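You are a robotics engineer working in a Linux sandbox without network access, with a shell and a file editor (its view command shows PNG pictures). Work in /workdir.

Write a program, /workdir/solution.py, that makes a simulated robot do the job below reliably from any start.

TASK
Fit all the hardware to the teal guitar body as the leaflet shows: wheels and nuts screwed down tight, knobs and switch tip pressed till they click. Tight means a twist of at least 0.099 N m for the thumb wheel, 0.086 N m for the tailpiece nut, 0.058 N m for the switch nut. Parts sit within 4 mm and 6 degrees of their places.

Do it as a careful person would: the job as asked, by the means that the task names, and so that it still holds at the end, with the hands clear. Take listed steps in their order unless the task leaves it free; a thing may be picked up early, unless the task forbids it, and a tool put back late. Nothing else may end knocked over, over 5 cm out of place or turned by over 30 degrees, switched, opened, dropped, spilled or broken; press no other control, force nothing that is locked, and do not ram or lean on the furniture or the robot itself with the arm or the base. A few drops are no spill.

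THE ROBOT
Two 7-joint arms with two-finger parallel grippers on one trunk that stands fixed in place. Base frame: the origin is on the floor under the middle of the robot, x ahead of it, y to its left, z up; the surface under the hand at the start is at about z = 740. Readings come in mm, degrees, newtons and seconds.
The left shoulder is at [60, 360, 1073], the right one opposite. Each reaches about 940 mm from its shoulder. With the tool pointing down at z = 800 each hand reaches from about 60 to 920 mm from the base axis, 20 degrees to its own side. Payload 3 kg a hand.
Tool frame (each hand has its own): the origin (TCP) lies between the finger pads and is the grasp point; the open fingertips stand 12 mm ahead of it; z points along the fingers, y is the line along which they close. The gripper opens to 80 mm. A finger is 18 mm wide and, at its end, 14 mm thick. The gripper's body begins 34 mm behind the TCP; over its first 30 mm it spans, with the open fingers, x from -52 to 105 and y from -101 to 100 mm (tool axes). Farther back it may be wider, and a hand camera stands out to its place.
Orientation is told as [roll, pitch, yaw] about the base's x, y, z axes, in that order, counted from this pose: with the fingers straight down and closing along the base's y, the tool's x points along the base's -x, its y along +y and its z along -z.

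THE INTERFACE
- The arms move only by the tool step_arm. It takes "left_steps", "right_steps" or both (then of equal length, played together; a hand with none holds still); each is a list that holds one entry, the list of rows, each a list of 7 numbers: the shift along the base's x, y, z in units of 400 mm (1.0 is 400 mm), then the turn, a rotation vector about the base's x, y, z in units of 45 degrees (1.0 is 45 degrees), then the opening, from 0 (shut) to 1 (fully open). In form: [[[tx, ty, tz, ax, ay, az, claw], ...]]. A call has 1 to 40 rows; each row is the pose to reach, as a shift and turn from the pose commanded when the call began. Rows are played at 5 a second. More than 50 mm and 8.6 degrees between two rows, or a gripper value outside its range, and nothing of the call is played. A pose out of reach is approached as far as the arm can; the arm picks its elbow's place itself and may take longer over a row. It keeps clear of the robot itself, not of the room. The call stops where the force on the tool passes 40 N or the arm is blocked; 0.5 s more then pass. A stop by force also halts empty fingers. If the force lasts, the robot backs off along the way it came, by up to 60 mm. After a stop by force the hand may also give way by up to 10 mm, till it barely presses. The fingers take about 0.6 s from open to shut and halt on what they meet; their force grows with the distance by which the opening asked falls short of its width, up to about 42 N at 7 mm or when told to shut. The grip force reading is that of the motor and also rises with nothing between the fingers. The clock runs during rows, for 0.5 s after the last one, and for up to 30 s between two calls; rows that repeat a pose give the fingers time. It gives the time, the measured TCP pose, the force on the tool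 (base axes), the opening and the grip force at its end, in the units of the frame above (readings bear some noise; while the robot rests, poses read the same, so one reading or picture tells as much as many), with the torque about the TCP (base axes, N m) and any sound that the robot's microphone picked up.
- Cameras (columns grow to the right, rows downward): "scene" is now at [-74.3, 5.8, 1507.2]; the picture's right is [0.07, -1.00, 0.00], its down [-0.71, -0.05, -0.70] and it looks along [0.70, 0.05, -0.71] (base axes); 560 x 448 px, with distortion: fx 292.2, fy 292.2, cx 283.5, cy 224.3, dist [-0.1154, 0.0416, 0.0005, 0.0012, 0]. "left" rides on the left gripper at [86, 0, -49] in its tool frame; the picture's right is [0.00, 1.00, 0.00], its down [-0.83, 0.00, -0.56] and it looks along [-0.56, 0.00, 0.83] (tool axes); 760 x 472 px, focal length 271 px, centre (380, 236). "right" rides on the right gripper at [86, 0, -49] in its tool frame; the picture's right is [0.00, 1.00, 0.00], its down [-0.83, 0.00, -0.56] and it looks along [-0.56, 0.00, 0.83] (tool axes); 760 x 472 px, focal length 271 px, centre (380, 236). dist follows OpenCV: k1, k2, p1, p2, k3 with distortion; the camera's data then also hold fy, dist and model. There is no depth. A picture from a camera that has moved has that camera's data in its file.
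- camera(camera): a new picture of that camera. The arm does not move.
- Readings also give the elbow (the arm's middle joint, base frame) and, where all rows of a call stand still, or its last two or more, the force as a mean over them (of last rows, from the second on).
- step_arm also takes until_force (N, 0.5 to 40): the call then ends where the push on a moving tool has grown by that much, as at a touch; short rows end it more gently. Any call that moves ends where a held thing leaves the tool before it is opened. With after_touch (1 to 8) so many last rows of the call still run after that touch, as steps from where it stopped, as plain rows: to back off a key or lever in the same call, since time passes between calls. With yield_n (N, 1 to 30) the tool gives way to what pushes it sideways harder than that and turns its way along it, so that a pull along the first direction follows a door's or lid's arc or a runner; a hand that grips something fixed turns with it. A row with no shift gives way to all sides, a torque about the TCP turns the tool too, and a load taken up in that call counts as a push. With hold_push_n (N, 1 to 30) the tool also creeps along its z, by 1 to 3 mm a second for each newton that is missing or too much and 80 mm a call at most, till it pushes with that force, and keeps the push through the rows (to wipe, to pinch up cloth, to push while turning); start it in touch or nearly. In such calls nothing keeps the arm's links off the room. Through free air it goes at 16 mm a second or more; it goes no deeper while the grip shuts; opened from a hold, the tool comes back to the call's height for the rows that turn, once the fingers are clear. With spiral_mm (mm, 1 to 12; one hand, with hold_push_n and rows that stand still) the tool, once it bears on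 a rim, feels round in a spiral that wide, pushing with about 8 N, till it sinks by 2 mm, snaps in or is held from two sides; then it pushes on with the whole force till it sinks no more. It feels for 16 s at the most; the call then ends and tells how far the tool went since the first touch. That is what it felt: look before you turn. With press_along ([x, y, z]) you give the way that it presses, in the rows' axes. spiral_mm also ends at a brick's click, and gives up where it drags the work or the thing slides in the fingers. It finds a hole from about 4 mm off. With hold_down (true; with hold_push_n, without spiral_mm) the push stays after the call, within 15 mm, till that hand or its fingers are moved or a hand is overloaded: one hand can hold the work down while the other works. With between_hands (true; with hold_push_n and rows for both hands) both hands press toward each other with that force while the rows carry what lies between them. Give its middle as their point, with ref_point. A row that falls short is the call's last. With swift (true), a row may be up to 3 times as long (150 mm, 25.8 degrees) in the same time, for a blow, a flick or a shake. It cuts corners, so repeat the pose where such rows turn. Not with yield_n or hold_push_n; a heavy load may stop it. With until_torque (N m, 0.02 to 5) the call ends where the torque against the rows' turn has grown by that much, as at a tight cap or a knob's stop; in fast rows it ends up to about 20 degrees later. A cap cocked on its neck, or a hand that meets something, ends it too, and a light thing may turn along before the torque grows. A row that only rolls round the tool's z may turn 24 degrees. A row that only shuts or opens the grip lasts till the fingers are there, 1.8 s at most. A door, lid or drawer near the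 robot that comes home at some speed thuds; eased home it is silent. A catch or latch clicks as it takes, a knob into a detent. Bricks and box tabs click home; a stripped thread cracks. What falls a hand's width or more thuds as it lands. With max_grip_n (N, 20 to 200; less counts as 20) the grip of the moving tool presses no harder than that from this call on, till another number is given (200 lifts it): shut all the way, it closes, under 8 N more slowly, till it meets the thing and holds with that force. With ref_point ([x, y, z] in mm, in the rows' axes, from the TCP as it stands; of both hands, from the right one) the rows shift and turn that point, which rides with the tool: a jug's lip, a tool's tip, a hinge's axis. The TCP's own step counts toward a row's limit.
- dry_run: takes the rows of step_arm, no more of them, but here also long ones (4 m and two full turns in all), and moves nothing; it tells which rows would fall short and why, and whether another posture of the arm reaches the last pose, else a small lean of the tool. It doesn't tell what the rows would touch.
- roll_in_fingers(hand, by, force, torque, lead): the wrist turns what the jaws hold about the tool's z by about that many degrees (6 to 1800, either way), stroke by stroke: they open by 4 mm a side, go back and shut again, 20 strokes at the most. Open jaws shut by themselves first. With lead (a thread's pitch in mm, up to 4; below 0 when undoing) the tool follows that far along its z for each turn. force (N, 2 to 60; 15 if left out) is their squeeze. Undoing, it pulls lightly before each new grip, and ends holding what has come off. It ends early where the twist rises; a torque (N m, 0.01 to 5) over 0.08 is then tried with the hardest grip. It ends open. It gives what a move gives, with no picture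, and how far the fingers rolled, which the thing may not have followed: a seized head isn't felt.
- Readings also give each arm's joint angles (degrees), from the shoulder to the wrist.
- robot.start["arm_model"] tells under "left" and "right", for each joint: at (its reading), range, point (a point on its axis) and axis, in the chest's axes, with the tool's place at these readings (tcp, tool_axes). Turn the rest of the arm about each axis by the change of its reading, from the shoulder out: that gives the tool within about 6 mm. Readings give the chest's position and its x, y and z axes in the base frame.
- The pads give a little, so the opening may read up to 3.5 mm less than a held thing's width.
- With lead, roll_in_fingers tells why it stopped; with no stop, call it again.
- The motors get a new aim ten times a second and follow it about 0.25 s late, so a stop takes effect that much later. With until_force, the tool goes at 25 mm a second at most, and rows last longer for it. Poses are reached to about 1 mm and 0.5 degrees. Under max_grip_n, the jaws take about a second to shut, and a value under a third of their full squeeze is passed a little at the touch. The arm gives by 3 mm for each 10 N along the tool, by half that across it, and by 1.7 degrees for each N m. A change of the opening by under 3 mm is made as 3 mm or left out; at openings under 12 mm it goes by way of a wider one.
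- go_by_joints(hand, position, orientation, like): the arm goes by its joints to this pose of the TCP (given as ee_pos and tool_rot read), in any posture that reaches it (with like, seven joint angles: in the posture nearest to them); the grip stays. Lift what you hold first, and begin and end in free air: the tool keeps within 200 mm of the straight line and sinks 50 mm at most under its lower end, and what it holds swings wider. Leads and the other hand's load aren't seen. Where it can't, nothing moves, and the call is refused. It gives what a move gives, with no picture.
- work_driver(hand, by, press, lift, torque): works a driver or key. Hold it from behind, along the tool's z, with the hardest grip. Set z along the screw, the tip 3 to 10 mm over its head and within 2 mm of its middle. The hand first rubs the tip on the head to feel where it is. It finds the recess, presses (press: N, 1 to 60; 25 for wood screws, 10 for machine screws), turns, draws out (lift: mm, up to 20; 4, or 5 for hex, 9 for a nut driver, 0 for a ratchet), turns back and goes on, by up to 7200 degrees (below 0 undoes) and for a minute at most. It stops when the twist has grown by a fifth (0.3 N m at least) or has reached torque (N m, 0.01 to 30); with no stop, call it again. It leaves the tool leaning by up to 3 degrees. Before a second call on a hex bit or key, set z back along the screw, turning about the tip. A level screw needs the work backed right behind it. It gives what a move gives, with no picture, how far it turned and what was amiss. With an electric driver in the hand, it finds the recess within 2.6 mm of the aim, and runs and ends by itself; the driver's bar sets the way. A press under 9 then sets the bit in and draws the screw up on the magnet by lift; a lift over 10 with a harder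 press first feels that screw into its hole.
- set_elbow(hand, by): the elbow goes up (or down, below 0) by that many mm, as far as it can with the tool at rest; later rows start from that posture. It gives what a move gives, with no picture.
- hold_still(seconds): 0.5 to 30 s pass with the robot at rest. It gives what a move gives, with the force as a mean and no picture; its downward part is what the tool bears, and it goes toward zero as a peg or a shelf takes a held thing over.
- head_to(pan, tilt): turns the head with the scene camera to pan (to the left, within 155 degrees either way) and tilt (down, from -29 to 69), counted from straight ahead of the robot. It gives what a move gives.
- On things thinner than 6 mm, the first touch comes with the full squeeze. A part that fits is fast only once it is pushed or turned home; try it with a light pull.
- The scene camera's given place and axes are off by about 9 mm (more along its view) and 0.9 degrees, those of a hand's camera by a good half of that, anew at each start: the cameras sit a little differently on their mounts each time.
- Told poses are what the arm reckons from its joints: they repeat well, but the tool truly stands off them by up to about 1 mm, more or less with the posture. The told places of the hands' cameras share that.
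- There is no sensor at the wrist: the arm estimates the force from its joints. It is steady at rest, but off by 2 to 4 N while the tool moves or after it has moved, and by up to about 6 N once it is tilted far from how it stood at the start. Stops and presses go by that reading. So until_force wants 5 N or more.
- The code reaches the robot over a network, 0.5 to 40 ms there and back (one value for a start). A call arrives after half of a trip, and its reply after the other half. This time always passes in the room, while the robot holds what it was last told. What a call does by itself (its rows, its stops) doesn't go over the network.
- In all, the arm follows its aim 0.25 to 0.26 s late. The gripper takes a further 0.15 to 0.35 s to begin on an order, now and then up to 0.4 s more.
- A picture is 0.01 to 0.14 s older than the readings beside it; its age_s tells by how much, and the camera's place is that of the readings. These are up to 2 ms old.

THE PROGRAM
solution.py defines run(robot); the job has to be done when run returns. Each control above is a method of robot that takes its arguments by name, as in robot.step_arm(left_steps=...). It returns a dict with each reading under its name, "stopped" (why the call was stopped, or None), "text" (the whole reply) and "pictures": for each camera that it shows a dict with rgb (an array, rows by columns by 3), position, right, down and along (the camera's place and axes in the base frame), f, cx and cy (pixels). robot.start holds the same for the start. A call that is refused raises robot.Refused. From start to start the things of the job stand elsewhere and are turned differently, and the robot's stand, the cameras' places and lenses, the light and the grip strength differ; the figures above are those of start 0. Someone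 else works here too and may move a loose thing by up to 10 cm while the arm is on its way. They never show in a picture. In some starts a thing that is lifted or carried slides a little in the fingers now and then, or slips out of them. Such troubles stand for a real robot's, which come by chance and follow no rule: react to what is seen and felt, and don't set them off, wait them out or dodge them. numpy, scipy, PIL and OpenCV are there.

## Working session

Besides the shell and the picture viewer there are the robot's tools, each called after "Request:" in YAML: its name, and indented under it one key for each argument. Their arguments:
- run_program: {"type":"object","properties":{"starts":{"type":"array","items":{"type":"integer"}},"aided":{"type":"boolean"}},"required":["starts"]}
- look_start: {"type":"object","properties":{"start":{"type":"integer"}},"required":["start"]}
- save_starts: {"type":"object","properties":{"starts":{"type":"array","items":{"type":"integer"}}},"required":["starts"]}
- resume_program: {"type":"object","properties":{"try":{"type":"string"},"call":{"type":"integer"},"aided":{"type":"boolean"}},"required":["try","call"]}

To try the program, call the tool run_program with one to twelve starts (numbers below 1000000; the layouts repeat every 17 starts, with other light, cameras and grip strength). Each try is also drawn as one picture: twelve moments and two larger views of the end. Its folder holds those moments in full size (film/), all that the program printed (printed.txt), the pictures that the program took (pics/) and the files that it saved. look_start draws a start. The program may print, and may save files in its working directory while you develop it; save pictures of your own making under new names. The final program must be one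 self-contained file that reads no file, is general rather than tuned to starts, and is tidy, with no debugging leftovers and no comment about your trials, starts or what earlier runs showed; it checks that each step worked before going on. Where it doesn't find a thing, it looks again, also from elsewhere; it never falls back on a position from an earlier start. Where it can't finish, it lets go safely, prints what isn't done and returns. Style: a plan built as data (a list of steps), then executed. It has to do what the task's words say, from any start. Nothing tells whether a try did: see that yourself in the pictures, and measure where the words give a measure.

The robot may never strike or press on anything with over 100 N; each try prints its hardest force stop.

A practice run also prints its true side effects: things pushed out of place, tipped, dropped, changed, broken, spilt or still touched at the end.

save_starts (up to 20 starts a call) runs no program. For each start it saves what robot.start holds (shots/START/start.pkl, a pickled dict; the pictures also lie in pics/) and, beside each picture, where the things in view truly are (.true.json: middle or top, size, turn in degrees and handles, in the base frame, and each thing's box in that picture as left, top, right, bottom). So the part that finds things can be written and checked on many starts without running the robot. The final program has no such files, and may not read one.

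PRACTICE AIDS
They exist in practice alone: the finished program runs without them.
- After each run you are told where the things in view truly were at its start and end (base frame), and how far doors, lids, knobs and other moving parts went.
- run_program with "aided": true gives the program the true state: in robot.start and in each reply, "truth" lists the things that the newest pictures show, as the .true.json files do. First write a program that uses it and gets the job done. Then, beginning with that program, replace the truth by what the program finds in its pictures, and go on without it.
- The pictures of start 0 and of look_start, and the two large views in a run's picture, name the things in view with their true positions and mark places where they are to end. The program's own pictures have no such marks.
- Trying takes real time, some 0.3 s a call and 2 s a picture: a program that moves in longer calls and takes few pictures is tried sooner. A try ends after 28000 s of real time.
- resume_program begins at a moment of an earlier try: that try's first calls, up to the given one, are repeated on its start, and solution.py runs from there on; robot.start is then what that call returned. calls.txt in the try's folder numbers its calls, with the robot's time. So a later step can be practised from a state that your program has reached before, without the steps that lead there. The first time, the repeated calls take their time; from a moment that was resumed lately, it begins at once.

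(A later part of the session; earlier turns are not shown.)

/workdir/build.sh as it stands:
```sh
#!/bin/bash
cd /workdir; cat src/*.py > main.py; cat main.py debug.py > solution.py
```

```bash
cd /workdir && cat src/30_view.py src/40_find.py src/45_parts.py src/47_room.py
```

```text
# ---------------------------------------------------------------------------------------------
# Pictures, and fitting edges to them
# ---------------------------------------------------------------------------------------------


class View:
    """A picture with its camera's pose. A hand's picture also knows the tool's pose and opening."""

    def __init__(self, picture, tcp=None, gap=0.0, mount=np.zeros(6)):
        self.picture, self.gap = picture, gap
        self.camera = pose(picture['position'])
        self.camera[:3, :3] = np.transpose([picture['right'], picture['down'], picture['along']])
        self.blinds = []
        if tcp is not None:
            self.tool = self.camera @ np.linalg.inv(HAND_CAMERA)
            self.tool[:3, 3] = tcp
            self.blinds = [solid.placed(self.tool) for solid in finger_solids(gap)]
            self.remount(mount)
        self.tones = np.log(np.asarray(picture['rgb'], np.float32) + 12)

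    def remount(self, mount):
        self.camera = self.tool @ HAND_CAMERA @ nudge(mount)

    def structure(self):
        """The picture's structure tensor, which tells the strength and the direction of its edges."""
        bright = cv2.GaussianBlur(np.exp(self.tones / 2), (0, 0), 0.7)
        du, dv = (cv2.Sobel(bright, -1, *order, scale=1 / 8) for order in ((1, 0), (0, 1)))
        return cv2.GaussianBlur(np.dstack([(du * du).sum(2), (du * dv).sum(2), (dv * dv).sum(2)]), (0, 0), 0.8)

    @property
    def eye(self):
        return self.camera[:3, 3]

    def project(self, points):
        local = within(self.camera, points)
        flat = local[..., :2] / np.maximum(local[..., 2:], 1e-3)
        if 'dist' in self.picture:
            square = (flat ** 2).sum(-1, keepdims=True)
            flat = flat * (1 + self.picture['dist'][0] * square + self.picture['dist'][1] * square ** 2)
        focal = self.picture['f'], self.picture.get('fy', self.picture['f'])
        return np.clip(flat * focal + (self.picture['cx'] - 0.5, self.picture['cy'] - 0.5), -1e4, 1e4)

    def frames(self, points):
        """Which of the points lie within the picture."""
        pixels = self.project(points)
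        return ((pixels > 4) & (pixels < np.array(self.tones.shape[1::-1]) - 5)).all(-1)

    def shows(self, points):
        """Which of the points lie within the picture, clear of the fingers and what they hold."""
        seen = self.frames(points)
        for solid in self.blinds:
            seen &= ~solid.hides(points, self.eye, 1.5)
        return seen

    def sample(self, pixels, image=None):
        """The log colours (or the values of another image) at an array of rows of pixels."""
        return cv2.remap(self.tones if image is None else image, pixels.astype(np.float32), None,
                         cv2.INTER_LINEAR, borderMode=cv2.BORDER_REPLICATE)

    def across(self, edges):
        """The pixels of edge points, and the unit normals of the edges there."""
        pixels = self.project(edges[:, :3])
        along = self.project(edges[:, :3] + 0.05 * edges[:, 3:]) - pixels
        return pixels, along[:, ::-1] * (-1, 1) / (np.linalg.norm(along, axis=1, keepdims=True) + 1e-12)

    def find_edges(self, pixels, normals, reach):
        """For each pixel, the offset along its normal to the likeliest edge, and that edge's strength."""
        offsets = np.arange(-reach - 2, reach + 2.01, 0.25)
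        probes = pixels[:, None] + offsets[:, None] * normals[:, None]
        along = normals[:, None, ::-1] * (-1, 1)
        profile = np.sqrt(np.exp(np.mean([self.sample(probes + k * along) for k in (-1, 0, 1)], axis=0)))
        slope = np.linalg.norm(ndimage.gaussian_filter1d(profile, 2.5, axis=1, order=1), axis=2) * 4
        before, middle, after, offsets = slope[:, :-2], slope[:, 1:-1], slope[:, 2:], offsets[1:-1]
        peaks = (middle > before) & (middle >= after) & (np.abs(offsets) <= reach)
        best = np.arange(len(pixels)), (peaks * np.sqrt(middle) * np.exp(-0.5 * (offsets / reach) ** 2)).argmax(1)
        shift = 0.5 * (before - after)[best] / ((before - 2 * middle + after)[best] - 1e-9)
        return offsets[best[1]] + 0.25 * np.clip(shift, -1, 1), middle[best] * peaks[best]

    def support(self, edges, slack=1.3):
        """For each edge point, how clearly the picture shows an edge there, from 0 to 1."""
        if not len(edges):
            return np.zeros(0)
        offset, strength = self.find_edges(*self.across(edges), 2.0)
        return np.clip(strength / EDGE_STRENGTH - 0.25, 0, 1) * np.exp(-0.5 * (offset / slack) ** 2)


def fit_edges(sightings, spread, reaches):
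    """Finds the parameters, near zero and of the given spread, that lay edges best on pictures.

    sightings(x) lists (view, edges, place); place(x) sets the view's camera and gives the edges' frame.
    """
    x, weights = np.zeros(len(spread)), 1 / np.square(spread)
    for reach in reaches:
        normal_matrix, pull = np.diag(weights), -weights * x
        for view, edges, place in sightings(x):
            if len(edges) < 3:
                continue
            shifted = [view.project(carry(place(x + step), edges[:, :3])) for step in 0.01 * np.eye(len(x))]
            pixels, normals = view.across(moved(place(x), edges))
            slopes = ((np.array(shifted) - pixels) * normals).sum(2).T / 0.01
            offset, strength = view.find_edges(pixels, normals, reach)
            trust = np.clip(strength / EDGE_STRENGTH - 0.25, 0, 1.5) / (1 + (offset / (0.25 * reach + 0.15)) ** 2)
            normal_matrix += slopes.T @ (slopes * trust[:, None])
            pull += slopes.T @ (trust * offset)
        x = x + np.linalg.solve(normal_matrix, pull)
    return x


# ---------------------------------------------------------------------------------------------
# Finding things
# ---------------------------------------------------------------------------------------------


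def level_grid(centre, half, cell, z):
    x, y = (np.arange(c - h, c + h + cell / 2, cell) for c, h in zip(centre, np.broadcast_to(half, 2)))
    return np.stack(np.meshgrid(x, y, [z], indexing='ij'), -1)[:, :, 0]


def edge_responses(view, grid):
    """For each of eight directions, how clearly an edge runs that way at each point of a level grid."""
    pixels = view.project(grid).astype(np.float32)
    uu, uv, vv = np.moveaxis(view.sample(pixels, view.structure), 2, 0)
    per_x, per_y = np.gradient(pixels, axis=(0, 1))
    seen, responses = view.frames(grid), []
    for turn in np.arange(8, dtype=np.float32) * np.pi / 8:
        u, v = np.moveaxis(per_x * np.cos(turn) + per_y * np.sin(turn), 2, 0)
        along = np.abs(uu * u * u + 2 * uv * u * v + vv * v * v) / (u * u + v * v + 1e-9)
        response = (np.sqrt(np.abs(uu + vv - along)) - 1.3 * np.sqrt(along)) / EDGE_STRENGTH
        responses.append(np.where(seen, np.clip(response, 0, 1), 0.2).astype(np.float32))
    return responses


def match_level(view, edges, centre, half, z, yaws, cell):
    """Slides level edges over the plane at z. Gives the grid, and per cell the best score and its yaw."""
    border = int(np.linalg.norm(edges[:, :2], axis=1).max() / cell) + 2
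    grid = level_grid(centre, np.asarray(half) + border * cell, cell, z)
    responses = {height: edge_responses(view, grid + (0, 0, height)) for height in set(edges[:, 2])}
    grid = grid[border:-border, border:-border]
    best, best_yaw = np.zeros((2, *grid.shape[:2]), np.float32)
    for yaw in yaws:
        turned, score = moved(pose(yaw=yaw), edges), np.zeros_like(best)
        ways = np.round(np.arctan2(turned[:, 4], turned[:, 3]) * 8 / np.pi).astype(int) % 8
        for (i, j), height, way in zip(np.round(turned[:, :2] / cell).astype(int) + border, edges[:, 2], ways):
            score += responses[height][way][i:i + score.shape[0], j:j + score.shape[1]]
        best_yaw[score > best] = yaw
        best = np.maximum(best, score)
    return grid, best / len(edges), best_yaw


def shifted(frame, x):
    """The frame moved by x, y and z, and turned about its own upright by the yaw."""
    result = pose(yaw=x[3]) @ frame
    result[:3, 3] = frame[:3, 3] + x[:3]
    return result


def spot_teal(view):
    """Roughly where the body lies: the middle of the largest teal patch on the plane of its top."""
    grid = level_grid((600, 0), (450, 700), 5, BODY_TOP)
    tones = view.sample(view.project(grid))
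    teal = (tones[..., 1:].min(2) - tones[..., 0] > 0.25) & view.frames(grid)
    labels, count = ndimage.label(ndimage.binary_opening(teal, iterations=2))
    areas = np.bincount(labels.ravel())[1:] * 25
    return grid[labels == areas.argmax() + 1].mean(0) if count and areas.max() > 25000 else None


class Body:
    """The guitar body, with the parts that are on it."""

    def __init__(self, frame):
        self.frame, self.parts = frame, {}

    @property
    def solids(self):
        """What stands on its top."""
        return [solid.placed(self.frame) for solid in (*FITTINGS, *self.parts.values())]

    def off_outline(self, points):
        """How far the points lie outside its outline, seen from above."""
        cells = (within(self.frame, points)[:, :2] + 300) / 4
        return ndimage.map_coordinates(OFF_OUTLINE, cells.T, order=1, mode='nearest')

    def edges(self, view, frame):
        """The body's edges that the view would show, were it at that frame."""
        eye = within(frame, view.eye)
        far = OUTLINE[:, 4] * (eye[0] - OUTLINE[:, 0]) + 10 < OUTLINE[:, 3] * (eye[1] - OUTLINE[:, 1])
        edges = np.vstack([RECESSES, OUTLINE[far]] + [solid.edges(eye)[0] for solid in FITTINGS])
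        edges = edges[view.shows(carry(frame, edges[:, :3]))]
        return unhidden(unhidden(edges, eye, FITTINGS), eye, self.parts.values(), 1.5)

    def track(self, view, guess, reaches=(8, 6, 4, 3, 2, 1.5)):
        """The frame near the guess that fits the view, and the share of its edges found there."""
        def sightings(x):
            return [(view, self.edges(view, shifted(guess, x)), lambda x: shifted(guess, x))]
        frame = shifted(guess, fit_edges(sightings, (5, 5, 0.3, 3), reaches))
        support = view.support(moved(frame, self.edges(view, frame)))
        return frame, support.sum() / max(len(support), 60)

    def search(self, view, centre, half, yaws):
        """The best frame in a square of the plane and among the yaws, and the share of its edges found."""
        grid, score, yaw = match_level(view, np.vstack([RECESSES[::2], OUTLINE]), centre, half, BODY_TOP, yaws, 2.0)
        best = np.unravel_index(score.argmax(), score.shape)
        return self.track(view, pose(grid[best], yaw[best]))


def pad_sightings(views, mount):
    for view in views:
        def on_tool(x, view=view):
            view.remount(mount + x[:6])
            return view.tool
        yield view, pad_edges(view.gap), on_tool


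def mount_from_pads(views):
    """How a camera sits on its mount, from where it sees the dark pads beside the white fingers."""
    shifts = np.array(list(itertools.product(range(-14, 15), range(-14, 15), range(-26, 27, 2))), float)
    pairs = [((8.8, 11.8, z), (8.8, 6.5, z), 0.7) for z in (7, 2, -3)]
    pairs += [((x, 11, -8), (x, 5, -6), 0.7) for x in (4, -4)]
    pairs += [((8.8, y, 12), (8.8, y, 7.5), 0.3) for y in (4, 7)]
    score = 0
    for view, side, (light, dark, cap) in itertools.product(views, (1, -1), pairs):
        local = within(HAND_CAMERA, (np.array([light, dark]) + (0, view.gap / 2, 0)) * (1, side, 1))
        local = local[:, None] - shifts
        pixels = local[..., :2] / local[..., 2:] * view.picture['f'] + (view.picture['cx'], view.picture['cy'])
        step = -np.diff(view.sample(pixels - 0.5).mean(2), axis=0)[0]
        score = score + np.minimum(step if cap > 0.5 else np.abs(step), cap)
    mount = np.r_[shifts[np.argmax(score)], 0, 0, 0]
    return mount + fit_edges(lambda x: pad_sightings(views, mount), MOUNT_SPREAD, (5, 4, 3, 2, 2))


def calibrate(views, body, mount):
    """Refines a camera's mount on the pads and the body. Gives it, and the share of edges found."""
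    def sightings(x):
        yield from pad_sightings(views, mount)
        for view in views:
            def on_body(x, view=view):
                view.remount(mount + x[:6])
                return shifted(body.frame, x[6:])
            yield view, body.edges(view, on_body(x))[::2], on_body
    x = fit_edges(sightings, MOUNT_SPREAD + (4, 4, 0.6, 2), (12, 10, 8, 6, 5, 4, 3, 2, 1.5, 1.5))
    share = min(view.support(moved(place(x), edges)).mean() for view, edges, place in sightings(x))
    body.frame = shifted(body.frame, x[6:])
    return mount + x[:6], share


@dataclass(eq=False)
class Part:
    kind: Kind
    frame: np.ndarray
    score: float = 1.0

    @property
    def solid(self):
        return self.kind.solid.placed(self.frame)

    @property
    def middle(self):
        return carry(self.frame, (0, 0, self.kind.solid.height / 2))

    @property
    def width(self):
        """Its size along the y of the frame that it is given in: between the fingers, for a held part."""
        return self.kind.solid.size[0 if abs(self.frame[1, 0]) > 0.7 else -2]

    def edges(self, view, screens=()):
        """The outline, creases and marks that the view would show of it."""
        return [unhidden(edges[view.shows(edges[:, :3])], view.eye, screens, 1.0)
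                for edges in self.solid.edges(view.eye)]


def refine(part, views, screens=(), reaches=(4, 3, 2, 1.5), spread=None):
    """The part, shifted, turned and pitched about its middle till its edges fit the views.

    Unless a spread is given for those five, it only slides and turns on its support.
    """
    centre = pose(part.middle, heading(part.frame))

    def place(x):
        return centre @ pose(x[:3], *x[3:]) @ np.linalg.inv(centre) @ part.frame

    def sightings(x):
        for view in views:
            edges = np.vstack(Part(part.kind, place(x)).edges(view, screens))
            yield view, moved(np.linalg.inv(place(x)), edges), place
    spread = spread or (3, 3, 0.2, 6 if part.kind.turns else 0.01, 0.01)
    return Part(part.kind, place(fit_edges(sightings, spread, reaches)))


def colour_match(part, view):
    """How well the part's top and sides, against what lies round it, have its colour; from 0 to 1."""
    solid = part.solid
    sides = moved(solid.frame, solid.rim(0.4 * solid.height, 0.2))
    sides = sides[~solid.hides(sides[:, :3], view.eye, -0.5)]
    around = moved(solid.frame, solid.rim(0, -9))
    around = around[~solid.hides(around[:, :3], view.eye, 3)]
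    top = moved(solid.frame, solid.rim(solid.height, solid.inset + 2))
    top, sides, around = (np.median(view.sample(view.project(edges[None, :, :3]))[0], axis=0) if len(edges) else None
                          for edges in (top, sides, around))
    red, green, blue = (np.array([top, top if sides is None else sides]) - (0 if around is None else around)).T
    light = (red + green + blue) / 3
    tints = {'top': light[0], 'darkest': light.min(), 'warmth': (red - blue).max(), 'redness': (red - green).max()}
    return max(np.prod([np.clip(min(tints[tint] - low, high - tints[tint]) / 0.15 + 1, 0, 1)
                        for tint, (low, high) in look.items()]) for look in COLOURS[part.kind.colour])


def shape_match(part, view, screens=()):
    """How well the view shows the part's edges, from 0 to 1, and what share of its outline is in sight."""
    outline, creases, marks = part.edges(view, screens)
    groups = [(view.support(edges, 0.7 if part.solid.round else 1.2).mean(), weight)
              for edges, weight in ((outline, 3), (creases, 1), (marks, 2)) if len(edges) > 3]
    match = sum(support * weight for support, weight in groups) / max(1, sum(weight for _, weight in groups))
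    return match, len(outline) / len(part.solid.edges(view.eye)[0])


def appraise(part, views, screens=()):
    """The part with its score: how surely the views show it there. Near views count most."""
    scores, weights = [0.0], [1e-9]
    for view in views:
        match, share = shape_match(part, view, screens)
        if share > 0.5:
            scores.append(match * colour_match(part, view))
            weights.append((300 * share / np.linalg.norm(view.eye - part.middle)) ** 3)
    return replace(part, score=float(np.average(scores, weights=weights)))


def propose(view, kind, centre, half, base):
    """Poses on the level `base` at which the view may show such a part."""
    solid = kind.solid
    if kind.turns == 360:
        edges = rectangle(0, 0, solid.half[0], solid.height, solid.size[0])
    else:
        edges = moved(kind.rest, np.vstack([solid.rim(solid.height, solid.inset), solid.rim(0), *solid.marks[:2]]))
    cell, yaws = (1.25, range(0, kind.turns // 2 or 1, 15)) if solid.round else (2.0, range(0, 180, 3))
    grid, score, yaw = match_level(view, edges[::1 + len(edges) // 90], centre, half, base, yaws, cell)
    peaks = np.argwhere((score == ndimage.maximum_filter(score, 7)) & (score > 0.35))
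    for i, j in sorted(peaks, key=lambda peak: -score[tuple(peak)]):
        for flip in range(0, kind.turns or 1, 180):
            yield Part(kind, pose((*grid[i, j, :2], base), yaw[i, j] + flip) @ kind.rest)


def find_parts(views, kinds, centre, half, base, allowed, screens=()):
    """The parts of these kinds that the views may show on the level `base`, or on their stands."""
    for kind, view in itertools.product(kinds, views):
        for level in {base, base + kind.stand}:
            likely = (part for part in propose(view, kind, centre, half, level) if allowed(part.middle)
                      and view.shows(part.middle[None])[0] and colour_match(part, view) > 0.3)
            for part in itertools.islice(likely, 8):
                yield appraise(refine(refine(part, [view], screens, (3, 2)), views, screens, (2, 1.5)), views, screens)


def likeliest(parts):
    """The parts that are likely enough, best first, each at a place of its own."""
    chosen = []
    for part in sorted(parts, key=lambda part: -part.score):
        if part.score > 0.35 and not any(overlap(part, other) for other in chosen):
            chosen.append(part)
    return chosen


def overlap(a, b):
    """Whether two parts would take up the same room, seen from above."""
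    return any(p.solid.distance(np.r_[q.middle[:2], p.middle[2]][None])[0] < 0.7 * q.kind.solid.half[1]
               for p, q in ((a, b), (b, a)))


def find_table_front(views, body):
    """The x of the table's front edge: the last long, straight edge before the body. None if unseen."""
    grid = level_grid((body.frame[0, 3] - 270, body.frame[1, 3]), (150, 560), 1.5, TABLE)
    beside = np.abs(grid[0, :, 1] - body.frame[1, 3]) > 230
    along_y = np.max([edge_responses(view, grid)[4] for view in views], axis=0)[:, beside].mean(1)
    rows = np.flatnonzero(along_y > 0.7)
    return grid[rows[-1], 0, 0] - 2 if len(rows) else None


def find_leaflet(views, wall, body):
    """The frame of the leaflet that leans before the wall, and the share of its edges found."""
    places = level_grid((wall - 210, body.frame[1, 3]), (70, 280), 4, TABLE).reshape(-1, 1, 3)
    edges, trials = LEAFLET_EDGES[::3], []
    for yaw in range(-8, 9, 2):
        turned, score = moved(pose(yaw=yaw), edges), 0
        for view in views:
            pixels = view.project(places + turned[:, :3])
            u, v = np.moveaxis(view.project(places + turned[:, :3] + turned[:, 3:]) - pixels, 2, 0)
            uu, uv, vv = np.moveaxis(view.sample(pixels, view.structure), 2, 0)
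            along = np.abs(uu * u * u + 2 * uv * u * v + vv * v * v) / (u * u + v * v + 1e-9)
            response = np.clip((np.sqrt(np.abs(uu + vv - along)) - 1.3 * np.sqrt(along)) / EDGE_STRENGTH * 2, 0, 1)
            score = score + np.where(view.frames(places + turned[:, :3]), response, 0.2).mean(1)
        trials.append((score.max(), yaw, places[score.argmax(), 0]))
    _, yaw, place = max(trials, key=lambda trial: trial[0])
    guess = pose(place, yaw)

    def sightings(x):
        for view in views:
            edges = LEAFLET_EDGES[view.shows(carry(shifted(guess, x), LEAFLET_EDGES[:, :3]))]
            yield view, edges, lambda x: shifted(guess, x)
    x = fit_edges(sightings, (5, 5, 0.5, 2), (4, 3, 2, 2))
    support = np.concatenate([view.support(moved(place(x), edges)) for view, edges, place in sightings(x)])
    return shifted(guess, x), support.sum() / max(len(support), 150)
```

```bash
cd /workdir && cat off.py t10.py t13.py par.sh vlib.py ed.py; ls; ls runs
```

```text
from main import *
import vlib,pickle,glob,os,time
np.set_printoptions(precision=2,suppress=True,linewidth=200)
def V(run,name,mount=np.zeros(6)):
    p=vlib.load(run,name)
    if 'dist' in p: v=View(p); v.truth=p['truth']; return v
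    n='left' if np.linalg.norm(p['arm']['left_ee_pos']-p['position'])<np.linalg.norm(p['arm']['right_ee_pos']-p['position']) else 'right'
    v=View(p,p['arm'][n+'_ee_pos'],p['arm'][n+'_finger_gap'],mount); v.truth=p['truth']; v.hand=n; return v
def SV(i,name,mount=np.zeros(6)): return V(os.path.basename(glob.glob(f'runs/01[01]_start{i}')[0]),name,mount)
def overlay(v,edges,s=2,box=None,col=(255,0,0),im=None):
    if im is None: im=cv2.resize(v.picture['rgb'],None,fx=s,fy=s,interpolation=cv2.INTER_CUBIC)
    for a in v.project(edges[:,:3]): cv2.circle(im,tuple(np.round((a+0.5)*s-0.5).astype(int).tolist()),1 if s>2 else 0,col,-1)
    return im if box is None else im[box[1]*s:box[3]*s,box[0]*s:box[2]*s]
NAMES={'guitar bridge':BRIDGE,**{k.name:k for k in KINDS}}
M=pickle.load(open('mounts.pkl','rb'))
def survey(i,names=('AL','AR','BL','BR')): return [SV(i,n,M[i,n[-1]][0]) for n in names]
def true_parts(i):
    T={(t['name'],tuple(t['centre'])):t for t in SV(i,'S').truth}
    for v in survey(i):
        for t in v.truth:
            if not any(k[0]==t['name'] and np.linalg.norm(np.subtract(k[1],t['centre']))<3 for k in T): T[t['name'],tuple(t['centre'])]=t
    return [Part(NAMES[t['name']],pose((*t['centre'][:2],740),t['yaw']+90)@NAMES[t['name']].rest) for t in T.values() if t['name'] in NAMES]
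def rayof(v,u,w): return v.camera[:3,:3]@[(u-379.5)/v.picture['f'],(w-235.5)/v.picture['f'],1]
def hitz(v,u,w,z): d=rayof(v,u,w); return v.eye+d*(z-v.eye[2])/d[2]
def tri(obs):
    A=0;b=0
    for v,u,w in obs:
        d=rayof(v,u,w); d/=np.linalg.norm(d); P=np.eye(3)-np.outer(d,d); A=A+P; b=b+P@v.eye
    return np.linalg.solve(A,b)
KN={k.name:k for k in KINDS}
def W(run,k,mount=None):
    d=pickle.load(open(f'runs/{run}/v{k:03d}.pkl','rb')); p=d['pic']; p['rgb']=cv2.imread(f'runs/{run}/v{k:03d}.png')[...,::-1].copy()
    v=View(p,d['aim'][:3],d['gap'],d['mount'] if mount is None else mount); v.d=d; v.truth=d['truth']
    v.held=d['held'] and Part(KN[d['held'][0]],d['held'][1]); v.body=Body(d['body'])
    for st in PLAN[:d['done']]: v.body.parts[st]=st.kind.solid.placed(st.frame(st.seat))
    return v
# offline planning test on the 16 layouts
from off import *
import main,sys
main.note=lambda *a:None
class Fake:
    Refused=ValueError
    def __init__(s,i): s.start=vlib.start(i)
    def dry_run(s,**k): return {'text':''}
ROOM=pickle.load(open('room.pkl','rb')) if os.path.exists('room.pkl') else {}
def bench_of(i):
    B=Bench(); B.body=Body(M[i,'R'][1]); Vs=survey(i)
    f=f'v/room{i}.pkl'
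    if not os.path.exists(f):
        fr=find_table_front(Vs[:2],B.body); L,sh=find_leaflet(Vs[:2]+survey(i,('C0R','C0L')),fr+600,B.body); print('leaf',sh)
        B.furnish(fr,L,420)
        P=likeliest(list(find_parts(survey(i,('AR','BR')),[SWITCH_NUT,SWITCH_TIP],(fr+295,B.body.frame[1,3]-290),(295,290),TABLE,B.on_table,B.screens)))
        pickle.dump((fr,L,[(p.kind.name,p.frame,p.score) for p in P]),open(f,'wb'))
    fr,L,P=pickle.load(open(f,'rb')); B.furnish(fr,L,420)
    T=[p for p in true_parts(i) if p.kind not in (SWITCH_NUT,SWITCH_TIP)]
    for p in T:
        if p.kind is SWITCH_RING: p.frame[2,3]+=18
    for k in (SWITCH_NUT,SWITCH_TIP):
        c=[Part(k,f,1.0) for n,f,s in P if n==k.name and not any(overlap(Part(k,f),t) for t in T)]
        T+=c[:1]
    B.note_parts(T); return B
if __name__=='__main__':
  for i in map(int,sys.argv[1:]):
    t0=time.time(); B=bench_of(i); R=Fake(i); arms=[Arm(R,'left'),Arm(R,'right')]; out=[]
    for st in PLAN:
        c=[p for p in B.loose if p.kind is st.kind]
        if not c: out.append('none:'+st.kind.name); continue
        p=c[0]; A=sorted(arms,key=lambda a:apart(a.shoulder,p.middle)); t1=time.time()
        d=B.direct_grip(A,p,st); w=(*d,None) if d else B.fetch(A,p,st)
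        if w is None: out.append(f'FAIL {st.kind.name} {p.middle[:2]}')
        else:
            a,g,pd=w
            if pd is not None or (g.pitch and not st.kind.lies) or a is not A[0] or g.room<7: out.append(f'{st.kind.name}{p.middle[:2].round()} {a.side[0]} t{g.turn} p{g.pitch} s{g.skew} a{g.along} r{g.room} {None if pd is None else pd.round()} {time.time()-t1:.0f}s')
            a.aim=a.rest.copy(); a.held=None
            try:
                top=B.above(a.wind(g.aim(p))); B.route(a,top,g.opening(p)); a.held=g.held(p,g.aim(p)); a.aim=B.above(lifted(a.wind(g.aim(p)),12),a.held)
                if pd is None: y=B.seat_yaw(a,st,a.held); B.route(a,B.seat_aim(a,st,a.held,y,42),20)
                else: B.route(a,B.above(lifted(pd,12),a.held),20)
            except Trouble as e: out.append(f'ROUTE {st.kind.name}')
        if st.finish=='screw':
            n=[len(B.upright_aims(a,st,st.seat+13.7,st.kind.solid.size[0]+8)) for a in arms]
            if max(n)<25: out.append(f'turn {st.kind.name} {n}')
        B.loose.remove(p); B.body.parts[st]=st.kind.solid.placed(st.frame(st.seat))
    print(i,round(time.time()-t0),' | '.join(out),flush=True)
from t10 import *
for i,xy in ((10,(814,-365)),(13,(710,-459)),(10,(799,171)),(16,(770,138)),(0,(934,-290)),(1,(901,-244)),(5,(359,-366))):
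    B=bench_of(i); p=min(B.loose,key=lambda p:apart(p.middle,xy)); R=Fake(i); a=Arm(R,'left' if xy[1]>0 else 'right'); res=[]
    for G in grips_for(p.kind,False):
        for g in G:
            aim=a.wind(g.aim(p)); top=B.above(aim)
            if a.reaches(aim,0.3): 
                pts=carry(tool_pose(aim),hand_points(g.opening(p)))
                res.append((round(B.clearance([aim],g.opening(p)),1),round(B.approach_room(a,aim,g.opening(p)),1),a.reaches(aim),a.reaches(top),[round(s.distance(pts).min()) for s in B.fixtures],g))
    print(i,p.kind.name,len(res)); 
    for r in sorted(res,key=lambda r:-r[0]-0.01*r[1])[:3]: print('   ',r)
export OMP_NUM_THREADS=1 OPENBLAS_NUM_THREADS=1; (python $1 0 1 2 3 4 5 6 7 > /tmp/a.txt 2>&1 & python $1 8 9 10 11 12 13 15 16 > /tmp/b.txt 2>&1; wait); cat /tmp/a.txt /tmp/b.txt
import pickle,numpy as np,cv2
from PIL import Image
def load(run,name):
    r=pickle.load(open(f'runs/{run}/{name}.pkl','rb'))
    p=list(r['pictures'].values())[0]; p['arm']=r.get('arm'); p['truth']=r.get('truth')
    return p
def sheet(ims,cols,out,scale=1):
    ims=[cv2.resize(i,None,fx=scale,fy=scale,interpolation=cv2.INTER_CUBIC if scale>1 else cv2.INTER_AREA) for i in ims]
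    h=max(i.shape[0] for i in ims); w=max(i.shape[1] for i in ims)
    ims=[np.pad(i if i.ndim==3 else np.dstack([i]*3),((0,h-i.shape[0]),(0,w-i.shape[1]),(0,0))) for i in ims]
    while len(ims)%cols: ims.append(ims[0]*0)
    Image.fromarray(np.vstack([np.hstack(ims[i:i+cols]) for i in range(0,len(ims),cols)]).astype(np.uint8)).save(out)
def proj(p,X):
    d=np.asarray(X,float)-p['position']; z=d@p['along']; x=d@p['right']/z; y=d@p['down']/z
    if 'dist' in p:
        k1,k2,p1,p2,k3=p['dist']; r2=x*x+y*y; s=1+k1*r2+k2*r2*r2+k3*r2**3
        x,y=x*s+2*p1*x*y+p2*(r2+2*x*x), y*s+p1*(r2+2*y*y)+2*p2*x*y
    uv=np.stack([p['cx']+p['f']*x,p['cy']+p.get('fy',p['f'])*y],-1)
    uv[z<1]=-1e4
    return uv
def ray(p,u,v):
    K=np.array([[p['f'],0,p['cx']],[0,p.get('fy',p['f']),p['cy']],[0,0,1]])
    x,y=cv2.undistortPoints(np.array([[[u,v]]],float),K,p.get('dist',np.zeros(5)))[0,0]
    return p['along']+x*p['right']+y*p['down']
def hit(p,u,v,z):
    d=ray(p,u,v); return p['position']+d*(z-p['position'][2])/d[2]
def ortho(p,x0,x1,y0,y1,z,res):
    xs=np.arange(x1,x0,-res); ys=np.arange(y1,y0,-res)
    X,Y=np.meshgrid(xs,ys,indexing='ij'); uv=proj(p,np.stack([X,Y,X*0+z],-1)).astype(np.float32)
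    return cv2.remap(p['rgb'],uv[...,0],uv[...,1],cv2.INTER_CUBIC)
def start(i): return pickle.load(open(f'shots/{i}/start.pkl','rb'))
import glob,os
def surv(i,name):
    run=[os.path.basename(d) for d in glob.glob(f'runs/01[01]_start{i}')][0]
    return load(run,name)
STARTS=[i for i in range(17) if i!=14]
def sub(path, old, new, count=1):
    path='/workdir/src/'+[f for f in __import__('os').listdir('/workdir/src') if f.startswith(path)][0]
    s=open(path).read(); assert old in s, (path, old); open(path,'w').write(s.replace(old,new,count))
def between(path, a, b, new):
    path='/workdir/src/'+[f for f in __import__('os').listdir('/workdir/src') if f.startswith(path)][0]
    s=open(path).read(); i=s.index(a); j=s.index(b,i) if b else len(s); open(path,'w').write(s[:i]+new+s[j:])
build.sh
cal1.pkl
cal1.py
cal2.pkl
cal2.py
cal3.pkl
cal3.py
cal4.py
debug.py
ed.py
ex1.py
ex2.py
ex3.py
ex4.py
ex5.py
ex6.py
ex7.py
fitg.py
geo.py
gfit.pkl
lib0.py
lib1.py
main.py
mounts.pkl
off.py
par.sh
pics
runs
sheet.py
shots
solution.py
src
start0
t1.py
t10.py
t11.py
t12.py
t13.py
t14.py
t2.py
t3.py
t4.py
t5.py
t6.py
t7.py
t8.py
t9.py
v
vlib.py
002_start1
003_start2
004_start2
005_start2
006_start2
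007_start2
008_start2
009_start2
010_start0
010_start1
010_start5
010_start8
011_start10
011_start11
011_start12
011_start13
011_start15
011_start16
011_start2
011_start3
011_start4
011_start6
011_start7
011_start9
012_start10
012_start13
012_start15
012_start16
012_start3
012_start4
012_start5
012_start6
012_start7
012_start8
013_start3
014_start10
014_start16
014_start2
015_start2
```

```bash
cd /workdir && ./build.sh && python -c "import solution"
```

```text
(no output)
```

Request:
run_program:
  starts: [2,3,4,6]
  aided: true

```text
start 2: the program ran to its end; ended at 484 s after 469 calls; force stops 0; side effects: none; picture: runs/016_start2/film.png
truly, at the start (base frame, mm): guitar body middle [459.0, -15.0, 775.0], turned -90.0 degrees; gold pickup middle [410.0, 268.0, 755.0], turned 178.0 degrees; pickup ring middle [497.0, 422.0, 744.0], turned -26.0 degrees; black pickup middle [352.0, 410.0, 755.0], turned 42.0 degrees; pickup ring middle [635.0, 397.0, 744.0], turned -161.0 degrees; guitar bridge middle [739.0, 208.0, 747.0], turned -18.0 degrees; tailpiece middle [589.0, 280.0, 746.0], turned 129.0 degrees; switch ring middle [383.0, -282.0, 759.0], turned -66.0 degrees; thumb wheel middle [279.0, -95.0, 744.0], turned -26.0 degrees; tailpiece nut middle [519.0, -340.0, 745.0], turned -180.0 degrees; thumb wheel middle [577.0, -327.0, 744.0], turned 6.0 degrees; tailpiece nut middle [389.0, -339.0, 745.0], turned -11.0 degrees; cream knob middle [447.0, -462.0, 748.0], turned 131.0 degrees; cream knob middle [450.0, -273.0, 748.0], turned -87.0 degrees; black knob middle [470.0, -337.0, 748.0], turned 56.0 degrees; black knob middle [456.0, -391.0, 748.0], turned -22.0 degrees
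truly, at the end (base frame, mm): guitar body middle [459.0, -15.0, 775.0], turned -90.0 degrees; gold pickup middle [410.0, 268.0, 755.0], turned 178.0 degrees; pickup ring middle [497.0, 422.0, 744.0], turned -26.0 degrees; black pickup middle [352.0, 410.0, 755.0], turned 42.0 degrees; pickup ring middle [635.0, 397.0, 744.0], turned -161.0 degrees; guitar bridge middle [739.0, 208.0, 747.0], turned -18.0 degrees; tailpiece middle [459.0, 97.0, 791.0], turned 90.0 degrees; switch ring middle [383.0, -282.0, 759.0], turned -66.0 degrees; thumb wheel middle [279.0, -95.0, 744.0], turned -26.0 degrees; tailpiece nut middle [519.0, -340.0, 745.0], turned -180.0 degrees; thumb wheel middle [565.0, -294.0, 744.0], turned -9.0 degrees; tailpiece nut middle [389.0, -339.0, 745.0], turned -11.0 degrees; cream knob middle [447.0, -462.0, 748.0], turned 131.0 degrees; cream knob middle [450.0, -273.0, 748.0], turned -87.0 degrees; black knob middle [470.0, -337.0, 748.0], turned 56.0 degrees; black knob middle [456.0, -391.0, 748.0], turned -22.0 degrees
[158] thumb wheel: no way is clear for the right hand; looking again
[214] thumb wheel: no way is clear for the right hand; looking again
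[269] thumb wheel: no way is clear for the right hand; looking again
[323] thumb wheel: no way is clear for the right hand; looking again
[380] thumb wheel: no way is clear for the right hand; looking again
[436] thumb wheel: no way is clear for the right hand; looking again
[477] Stopping: the thumb wheel could not be fitted.
[484] Not done: thumb wheel, thumb wheel, bridge, tailpiece nut, tailpiece nut, black pickup, gold pickup, pickup ring, pickup ring, switch ring, switch nut, switch tip, cream knob, cream knob, black knob, black knob

start 3: the program ran to its end; ended at 496 s after 481 calls; force stops 0; side effects: none; picture: runs/016_start3/film.png
truly, at the start (base frame, mm): guitar body middle [497.0, -20.0, 775.0], turned -91.0 degrees; gold pickup middle [421.0, 232.0, 755.0], turned -155.0 degrees; pickup ring middle [523.0, 453.0, 744.0], turned -2.0 degrees; black pickup middle [343.0, 373.0, 755.0], turned 61.0 degrees; pickup ring middle [470.0, 352.0, 744.0], turned -74.0 degrees; guitar bridge middle [687.0, 244.0, 747.0], turned -68.0 degrees; tailpiece middle [671.0, 340.0, 746.0], turned 52.0 degrees; switch ring middle [430.0, -417.0, 759.0], turned -81.0 degrees; thumb wheel middle [725.0, -464.0, 744.0], turned 95.0 degrees; tailpiece nut middle [559.0, -434.0, 745.0], turned -154.0 degrees; thumb wheel middle [352.0, -336.0, 744.0], turned -75.0 degrees; tailpiece nut middle [603.0, -379.0, 745.0], turned -18.0 degrees; cream knob middle [416.0, -268.0, 748.0], turned -99.0 degrees; cream knob middle [362.0, -401.0, 748.0], turned -24.0 degrees; black knob middle [525.0, -297.0, 748.0], turned 83.0 degrees; black knob middle [712.0, -347.0, 748.0], turned -19.0 degrees
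truly, at the end (base frame, mm): guitar body middle [497.0, -20.0, 775.0], turned -91.0 degrees; gold pickup middle [421.0, 232.0, 755.0], turned -155.0 degrees; pickup ring middle [523.0, 453.0, 744.0], turned -2.0 degrees; black pickup middle [343.0, 373.0, 755.0], turned 61.0 degrees; pickup ring middle [470.0, 352.0, 744.0], turned -74.0 degrees; guitar bridge middle [687.0, 244.0, 747.0], turned -68.0 degrees; tailpiece middle [499.0, 92.0, 791.0], turned 89.0 degrees; switch ring middle [430.0, -417.0, 759.0], turned -81.0 degrees; thumb wheel middle [641.0, -439.0, 744.0], turned -168.0 degrees; tailpiece nut middle [559.0, -434.0, 745.0], turned -154.0 degrees; thumb wheel middle [352.0, -336.0, 744.0], turned -75.0 degrees; tailpiece nut middle [603.0, -379.0, 745.0], turned -18.0 degrees; cream knob middle [416.0, -268.0, 748.0], turned -99.0 degrees; cream knob middle [362.0, -401.0, 748.0], turned -24.0 degrees; black knob middle [525.0, -297.0, 748.0], turned 83.0 degrees; black knob middle [712.0, -347.0, 748.0], turned -19.0 degrees
[155] thumb wheel: no way is clear for the right hand; looking again
[211] thumb wheel: no way is clear for the right hand; looking again
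[270] thumb wheel: no way is clear for the right hand; looking again
[327] thumb wheel: no way is clear for the right hand; looking again
[386] thumb wheel: no way is clear for the right hand; looking again
[444] thumb wheel: no way is clear for the right hand; looking again
[488] Stopping: the thumb wheel could not be fitted.
[496] Not done: thumb wheel, thumb wheel, bridge, tailpiece nut, tailpiece nut, black pickup, gold pickup, pickup ring, pickup ring, switch ring, switch nut, switch tip, cream knob, cream knob, black knob, black knob

start 4: the program ran to its end; ended at 642 s after 571 calls; force stops 0; side effects: none; picture: runs/016_start4/film.png
truly, at the start (base frame, mm): guitar body middle [495.0, 6.0, 775.0], turned -84.0 degrees; gold pickup middle [557.0, 365.0, 755.0], turned 154.0 degrees; pickup ring middle [385.0, 276.0, 744.0], turned 93.0 degrees; black pickup middle [405.0, 350.0, 755.0], turned -92.0 degrees; pickup ring middle [434.0, 481.0, 744.0], turned -106.0 degrees; guitar bridge middle [773.0, 388.0, 747.0], turned 43.0 degrees; tailpiece middle [782.0, 163.0, 746.0], turned 107.0 degrees; switch ring middle [405.0, -399.0, 759.0], turned -79.0 degrees; thumb wheel middle [494.0, -247.0, 744.0], turned -55.0 degrees; tailpiece nut middle [382.0, -281.0, 745.0], turned -139.0 degrees; thumb wheel middle [539.0, -422.0, 744.0], turned 138.0 degrees; tailpiece nut middle [447.0, -285.0, 745.0], turned 139.0 degrees; cream knob middle [476.0, -377.0, 748.0], turned -112.0 degrees; cream knob middle [618.0, -384.0, 748.0], turned 16.0 degrees; black knob middle [555.0, -327.0, 748.0], turned 90.0 degrees; black knob middle [615.0, -254.0, 748.0], turned 81.0 degrees
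truly, at the end (base frame, mm): guitar body middle [495.0, 6.0, 775.0], turned -84.0 degrees; gold pickup middle [557.0, 365.0, 755.0], turned 154.0 degrees; pickup ring middle [385.0, 276.0, 744.0], turned 93.0 degrees; black pickup middle [405.0, 350.0, 755.0], turned -92.0 degrees; pickup ring middle [434.0, 481.0, 744.0], turned -106.0 degrees; guitar bridge middle [773.0, 388.0, 747.0], turned 43.0 degrees; tailpiece middle [484.0, 118.0, 791.0], turned 96.0 degrees; switch ring middle [405.0, -399.0, 759.0], turned -79.0 degrees; thumb wheel middle [503.0, -245.0, 744.0], turned -116.0 degrees; tailpiece nut middle [382.0, -281.0, 745.0], turned -139.0 degrees; thumb wheel middle [559.0, -413.0, 744.0], turned 137.0 degrees; tailpiece nut middle [447.0, -285.0, 745.0], turned 139.0 degrees; cream knob middle [476.0, -377.0, 748.0], turned -112.0 degrees; cream knob middle [618.0, -384.0, 748.0], turned 16.0 degrees; black knob middle [555.0, -327.0, 748.0], turned 90.0 degrees; black knob middle [615.0, -254.0, 748.0], turned 81.0 degrees
[157] tailpiece: the tailpiece has left the fingers; looking again
[227] thumb wheel: no way is clear for the right hand; looking again
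[297] thumb wheel: no way is clear for the right hand; looking again
[363] thumb wheel: no way is clear for the right hand; looking again
[436] thumb wheel: no way is clear for the right hand; looking again
[507] thumb wheel: no way is clear for the right hand; looking again
[580] thumb wheel: no way is clear for the right hand; looking again
[635] Stopping: the thumb wheel could not be fitted.
[642] Not done: thumb wheel, thumb wheel, bridge, tailpiece nut, tailpiece nut, black pickup, gold pickup, pickup ring, pickup ring, switch ring, switch nut, switch tip, cream knob, cream knob, black knob, black knob

start 6: the program ran to its end; ended at 485 s after 482 calls; force stops 0; side effects: none; picture: runs/016_start6/film.png
truly, at the start (base frame, mm): guitar body middle [478.0, -62.0, 775.0], turned -91.0 degrees; gold pickup middle [395.0, 270.0, 755.0], turned 12.0 degrees; pickup ring middle [454.0, 359.0, 744.0], turned 90.0 degrees; black pickup middle [322.0, 393.0, 755.0], turned -76.0 degrees; pickup ring middle [638.0, 287.0, 744.0], turned 142.0 degrees; guitar bridge middle [521.0, 233.0, 747.0], turned 127.0 degrees; tailpiece middle [753.0, 271.0, 746.0], turned -108.0 degrees; switch ring middle [376.0, -453.0, 759.0], turned -73.0 degrees; thumb wheel middle [477.0, -303.0, 744.0], turned 18.0 degrees; tailpiece nut middle [338.0, -311.0, 745.0], turned 111.0 degrees; thumb wheel middle [328.0, -513.0, 744.0], turned 4.0 degrees; tailpiece nut middle [268.0, -101.0, 745.0], turned 128.0 degrees; cream knob middle [286.0, -203.0, 748.0], turned 92.0 degrees; cream knob middle [452.0, -416.0, 748.0], turned -104.0 degrees; black knob middle [345.0, -368.0, 748.0], turned -64.0 degrees; black knob middle [673.0, -420.0, 748.0], turned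 -40.0 degrees
truly, at the end (base frame, mm): guitar body middle [478.0, -62.0, 775.0], turned -91.0 degrees; gold pickup middle [395.0, 270.0, 755.0], turned 12.0 degrees; pickup ring middle [454.0, 359.0, 744.0], turned 90.0 degrees; black pickup middle [322.0, 393.0, 755.0], turned -76.0 degrees; pickup ring middle [638.0, 287.0, 744.0], turned 142.0 degrees; guitar bridge middle [521.0, 233.0, 747.0], turned 127.0 degrees; tailpiece middle [481.0, 49.0, 791.0], turned -91.0 degrees; switch ring middle [376.0, -453.0, 759.0], turned -73.0 degrees; thumb wheel middle [481.0, -313.0, 744.0], turned -26.0 degrees; tailpiece nut middle [338.0, -311.0, 745.0], turned 111.0 degrees; thumb wheel middle [328.0, -513.0, 744.0], turned 4.0 degrees; tailpiece nut middle [268.0, -101.0, 745.0], turned 128.0 degrees; cream knob middle [286.0, -203.0, 748.0], turned 92.0 degrees; cream knob middle [452.0, -416.0, 748.0], turned -104.0 degrees; black knob middle [345.0, -368.0, 748.0], turned -64.0 degrees; black knob middle [673.0, -420.0, 748.0], turned -40.0 degrees
[155] thumb wheel: no way is clear for the right hand; looking again
[211] thumb wheel: no way is clear for the right hand; looking again
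[268] thumb wheel: no way is clear for the right hand; looking again
[324] thumb wheel: no way is clear for the right hand; looking again
[381] thumb wheel: no way is clear for the right hand; looking again
[438] thumb wheel: no way is clear for the right hand; looking again
[479] Stopping: the thumb wheel could not be fitted.
[485] Not done: thumb wheel, thumb wheel, bridge, tailpiece nut, tailpiece nut, black pickup, gold pickup, pickup ring, pickup ring, switch ring, switch nut, switch tip, cream knob, cream knob, black knob, black knob
```

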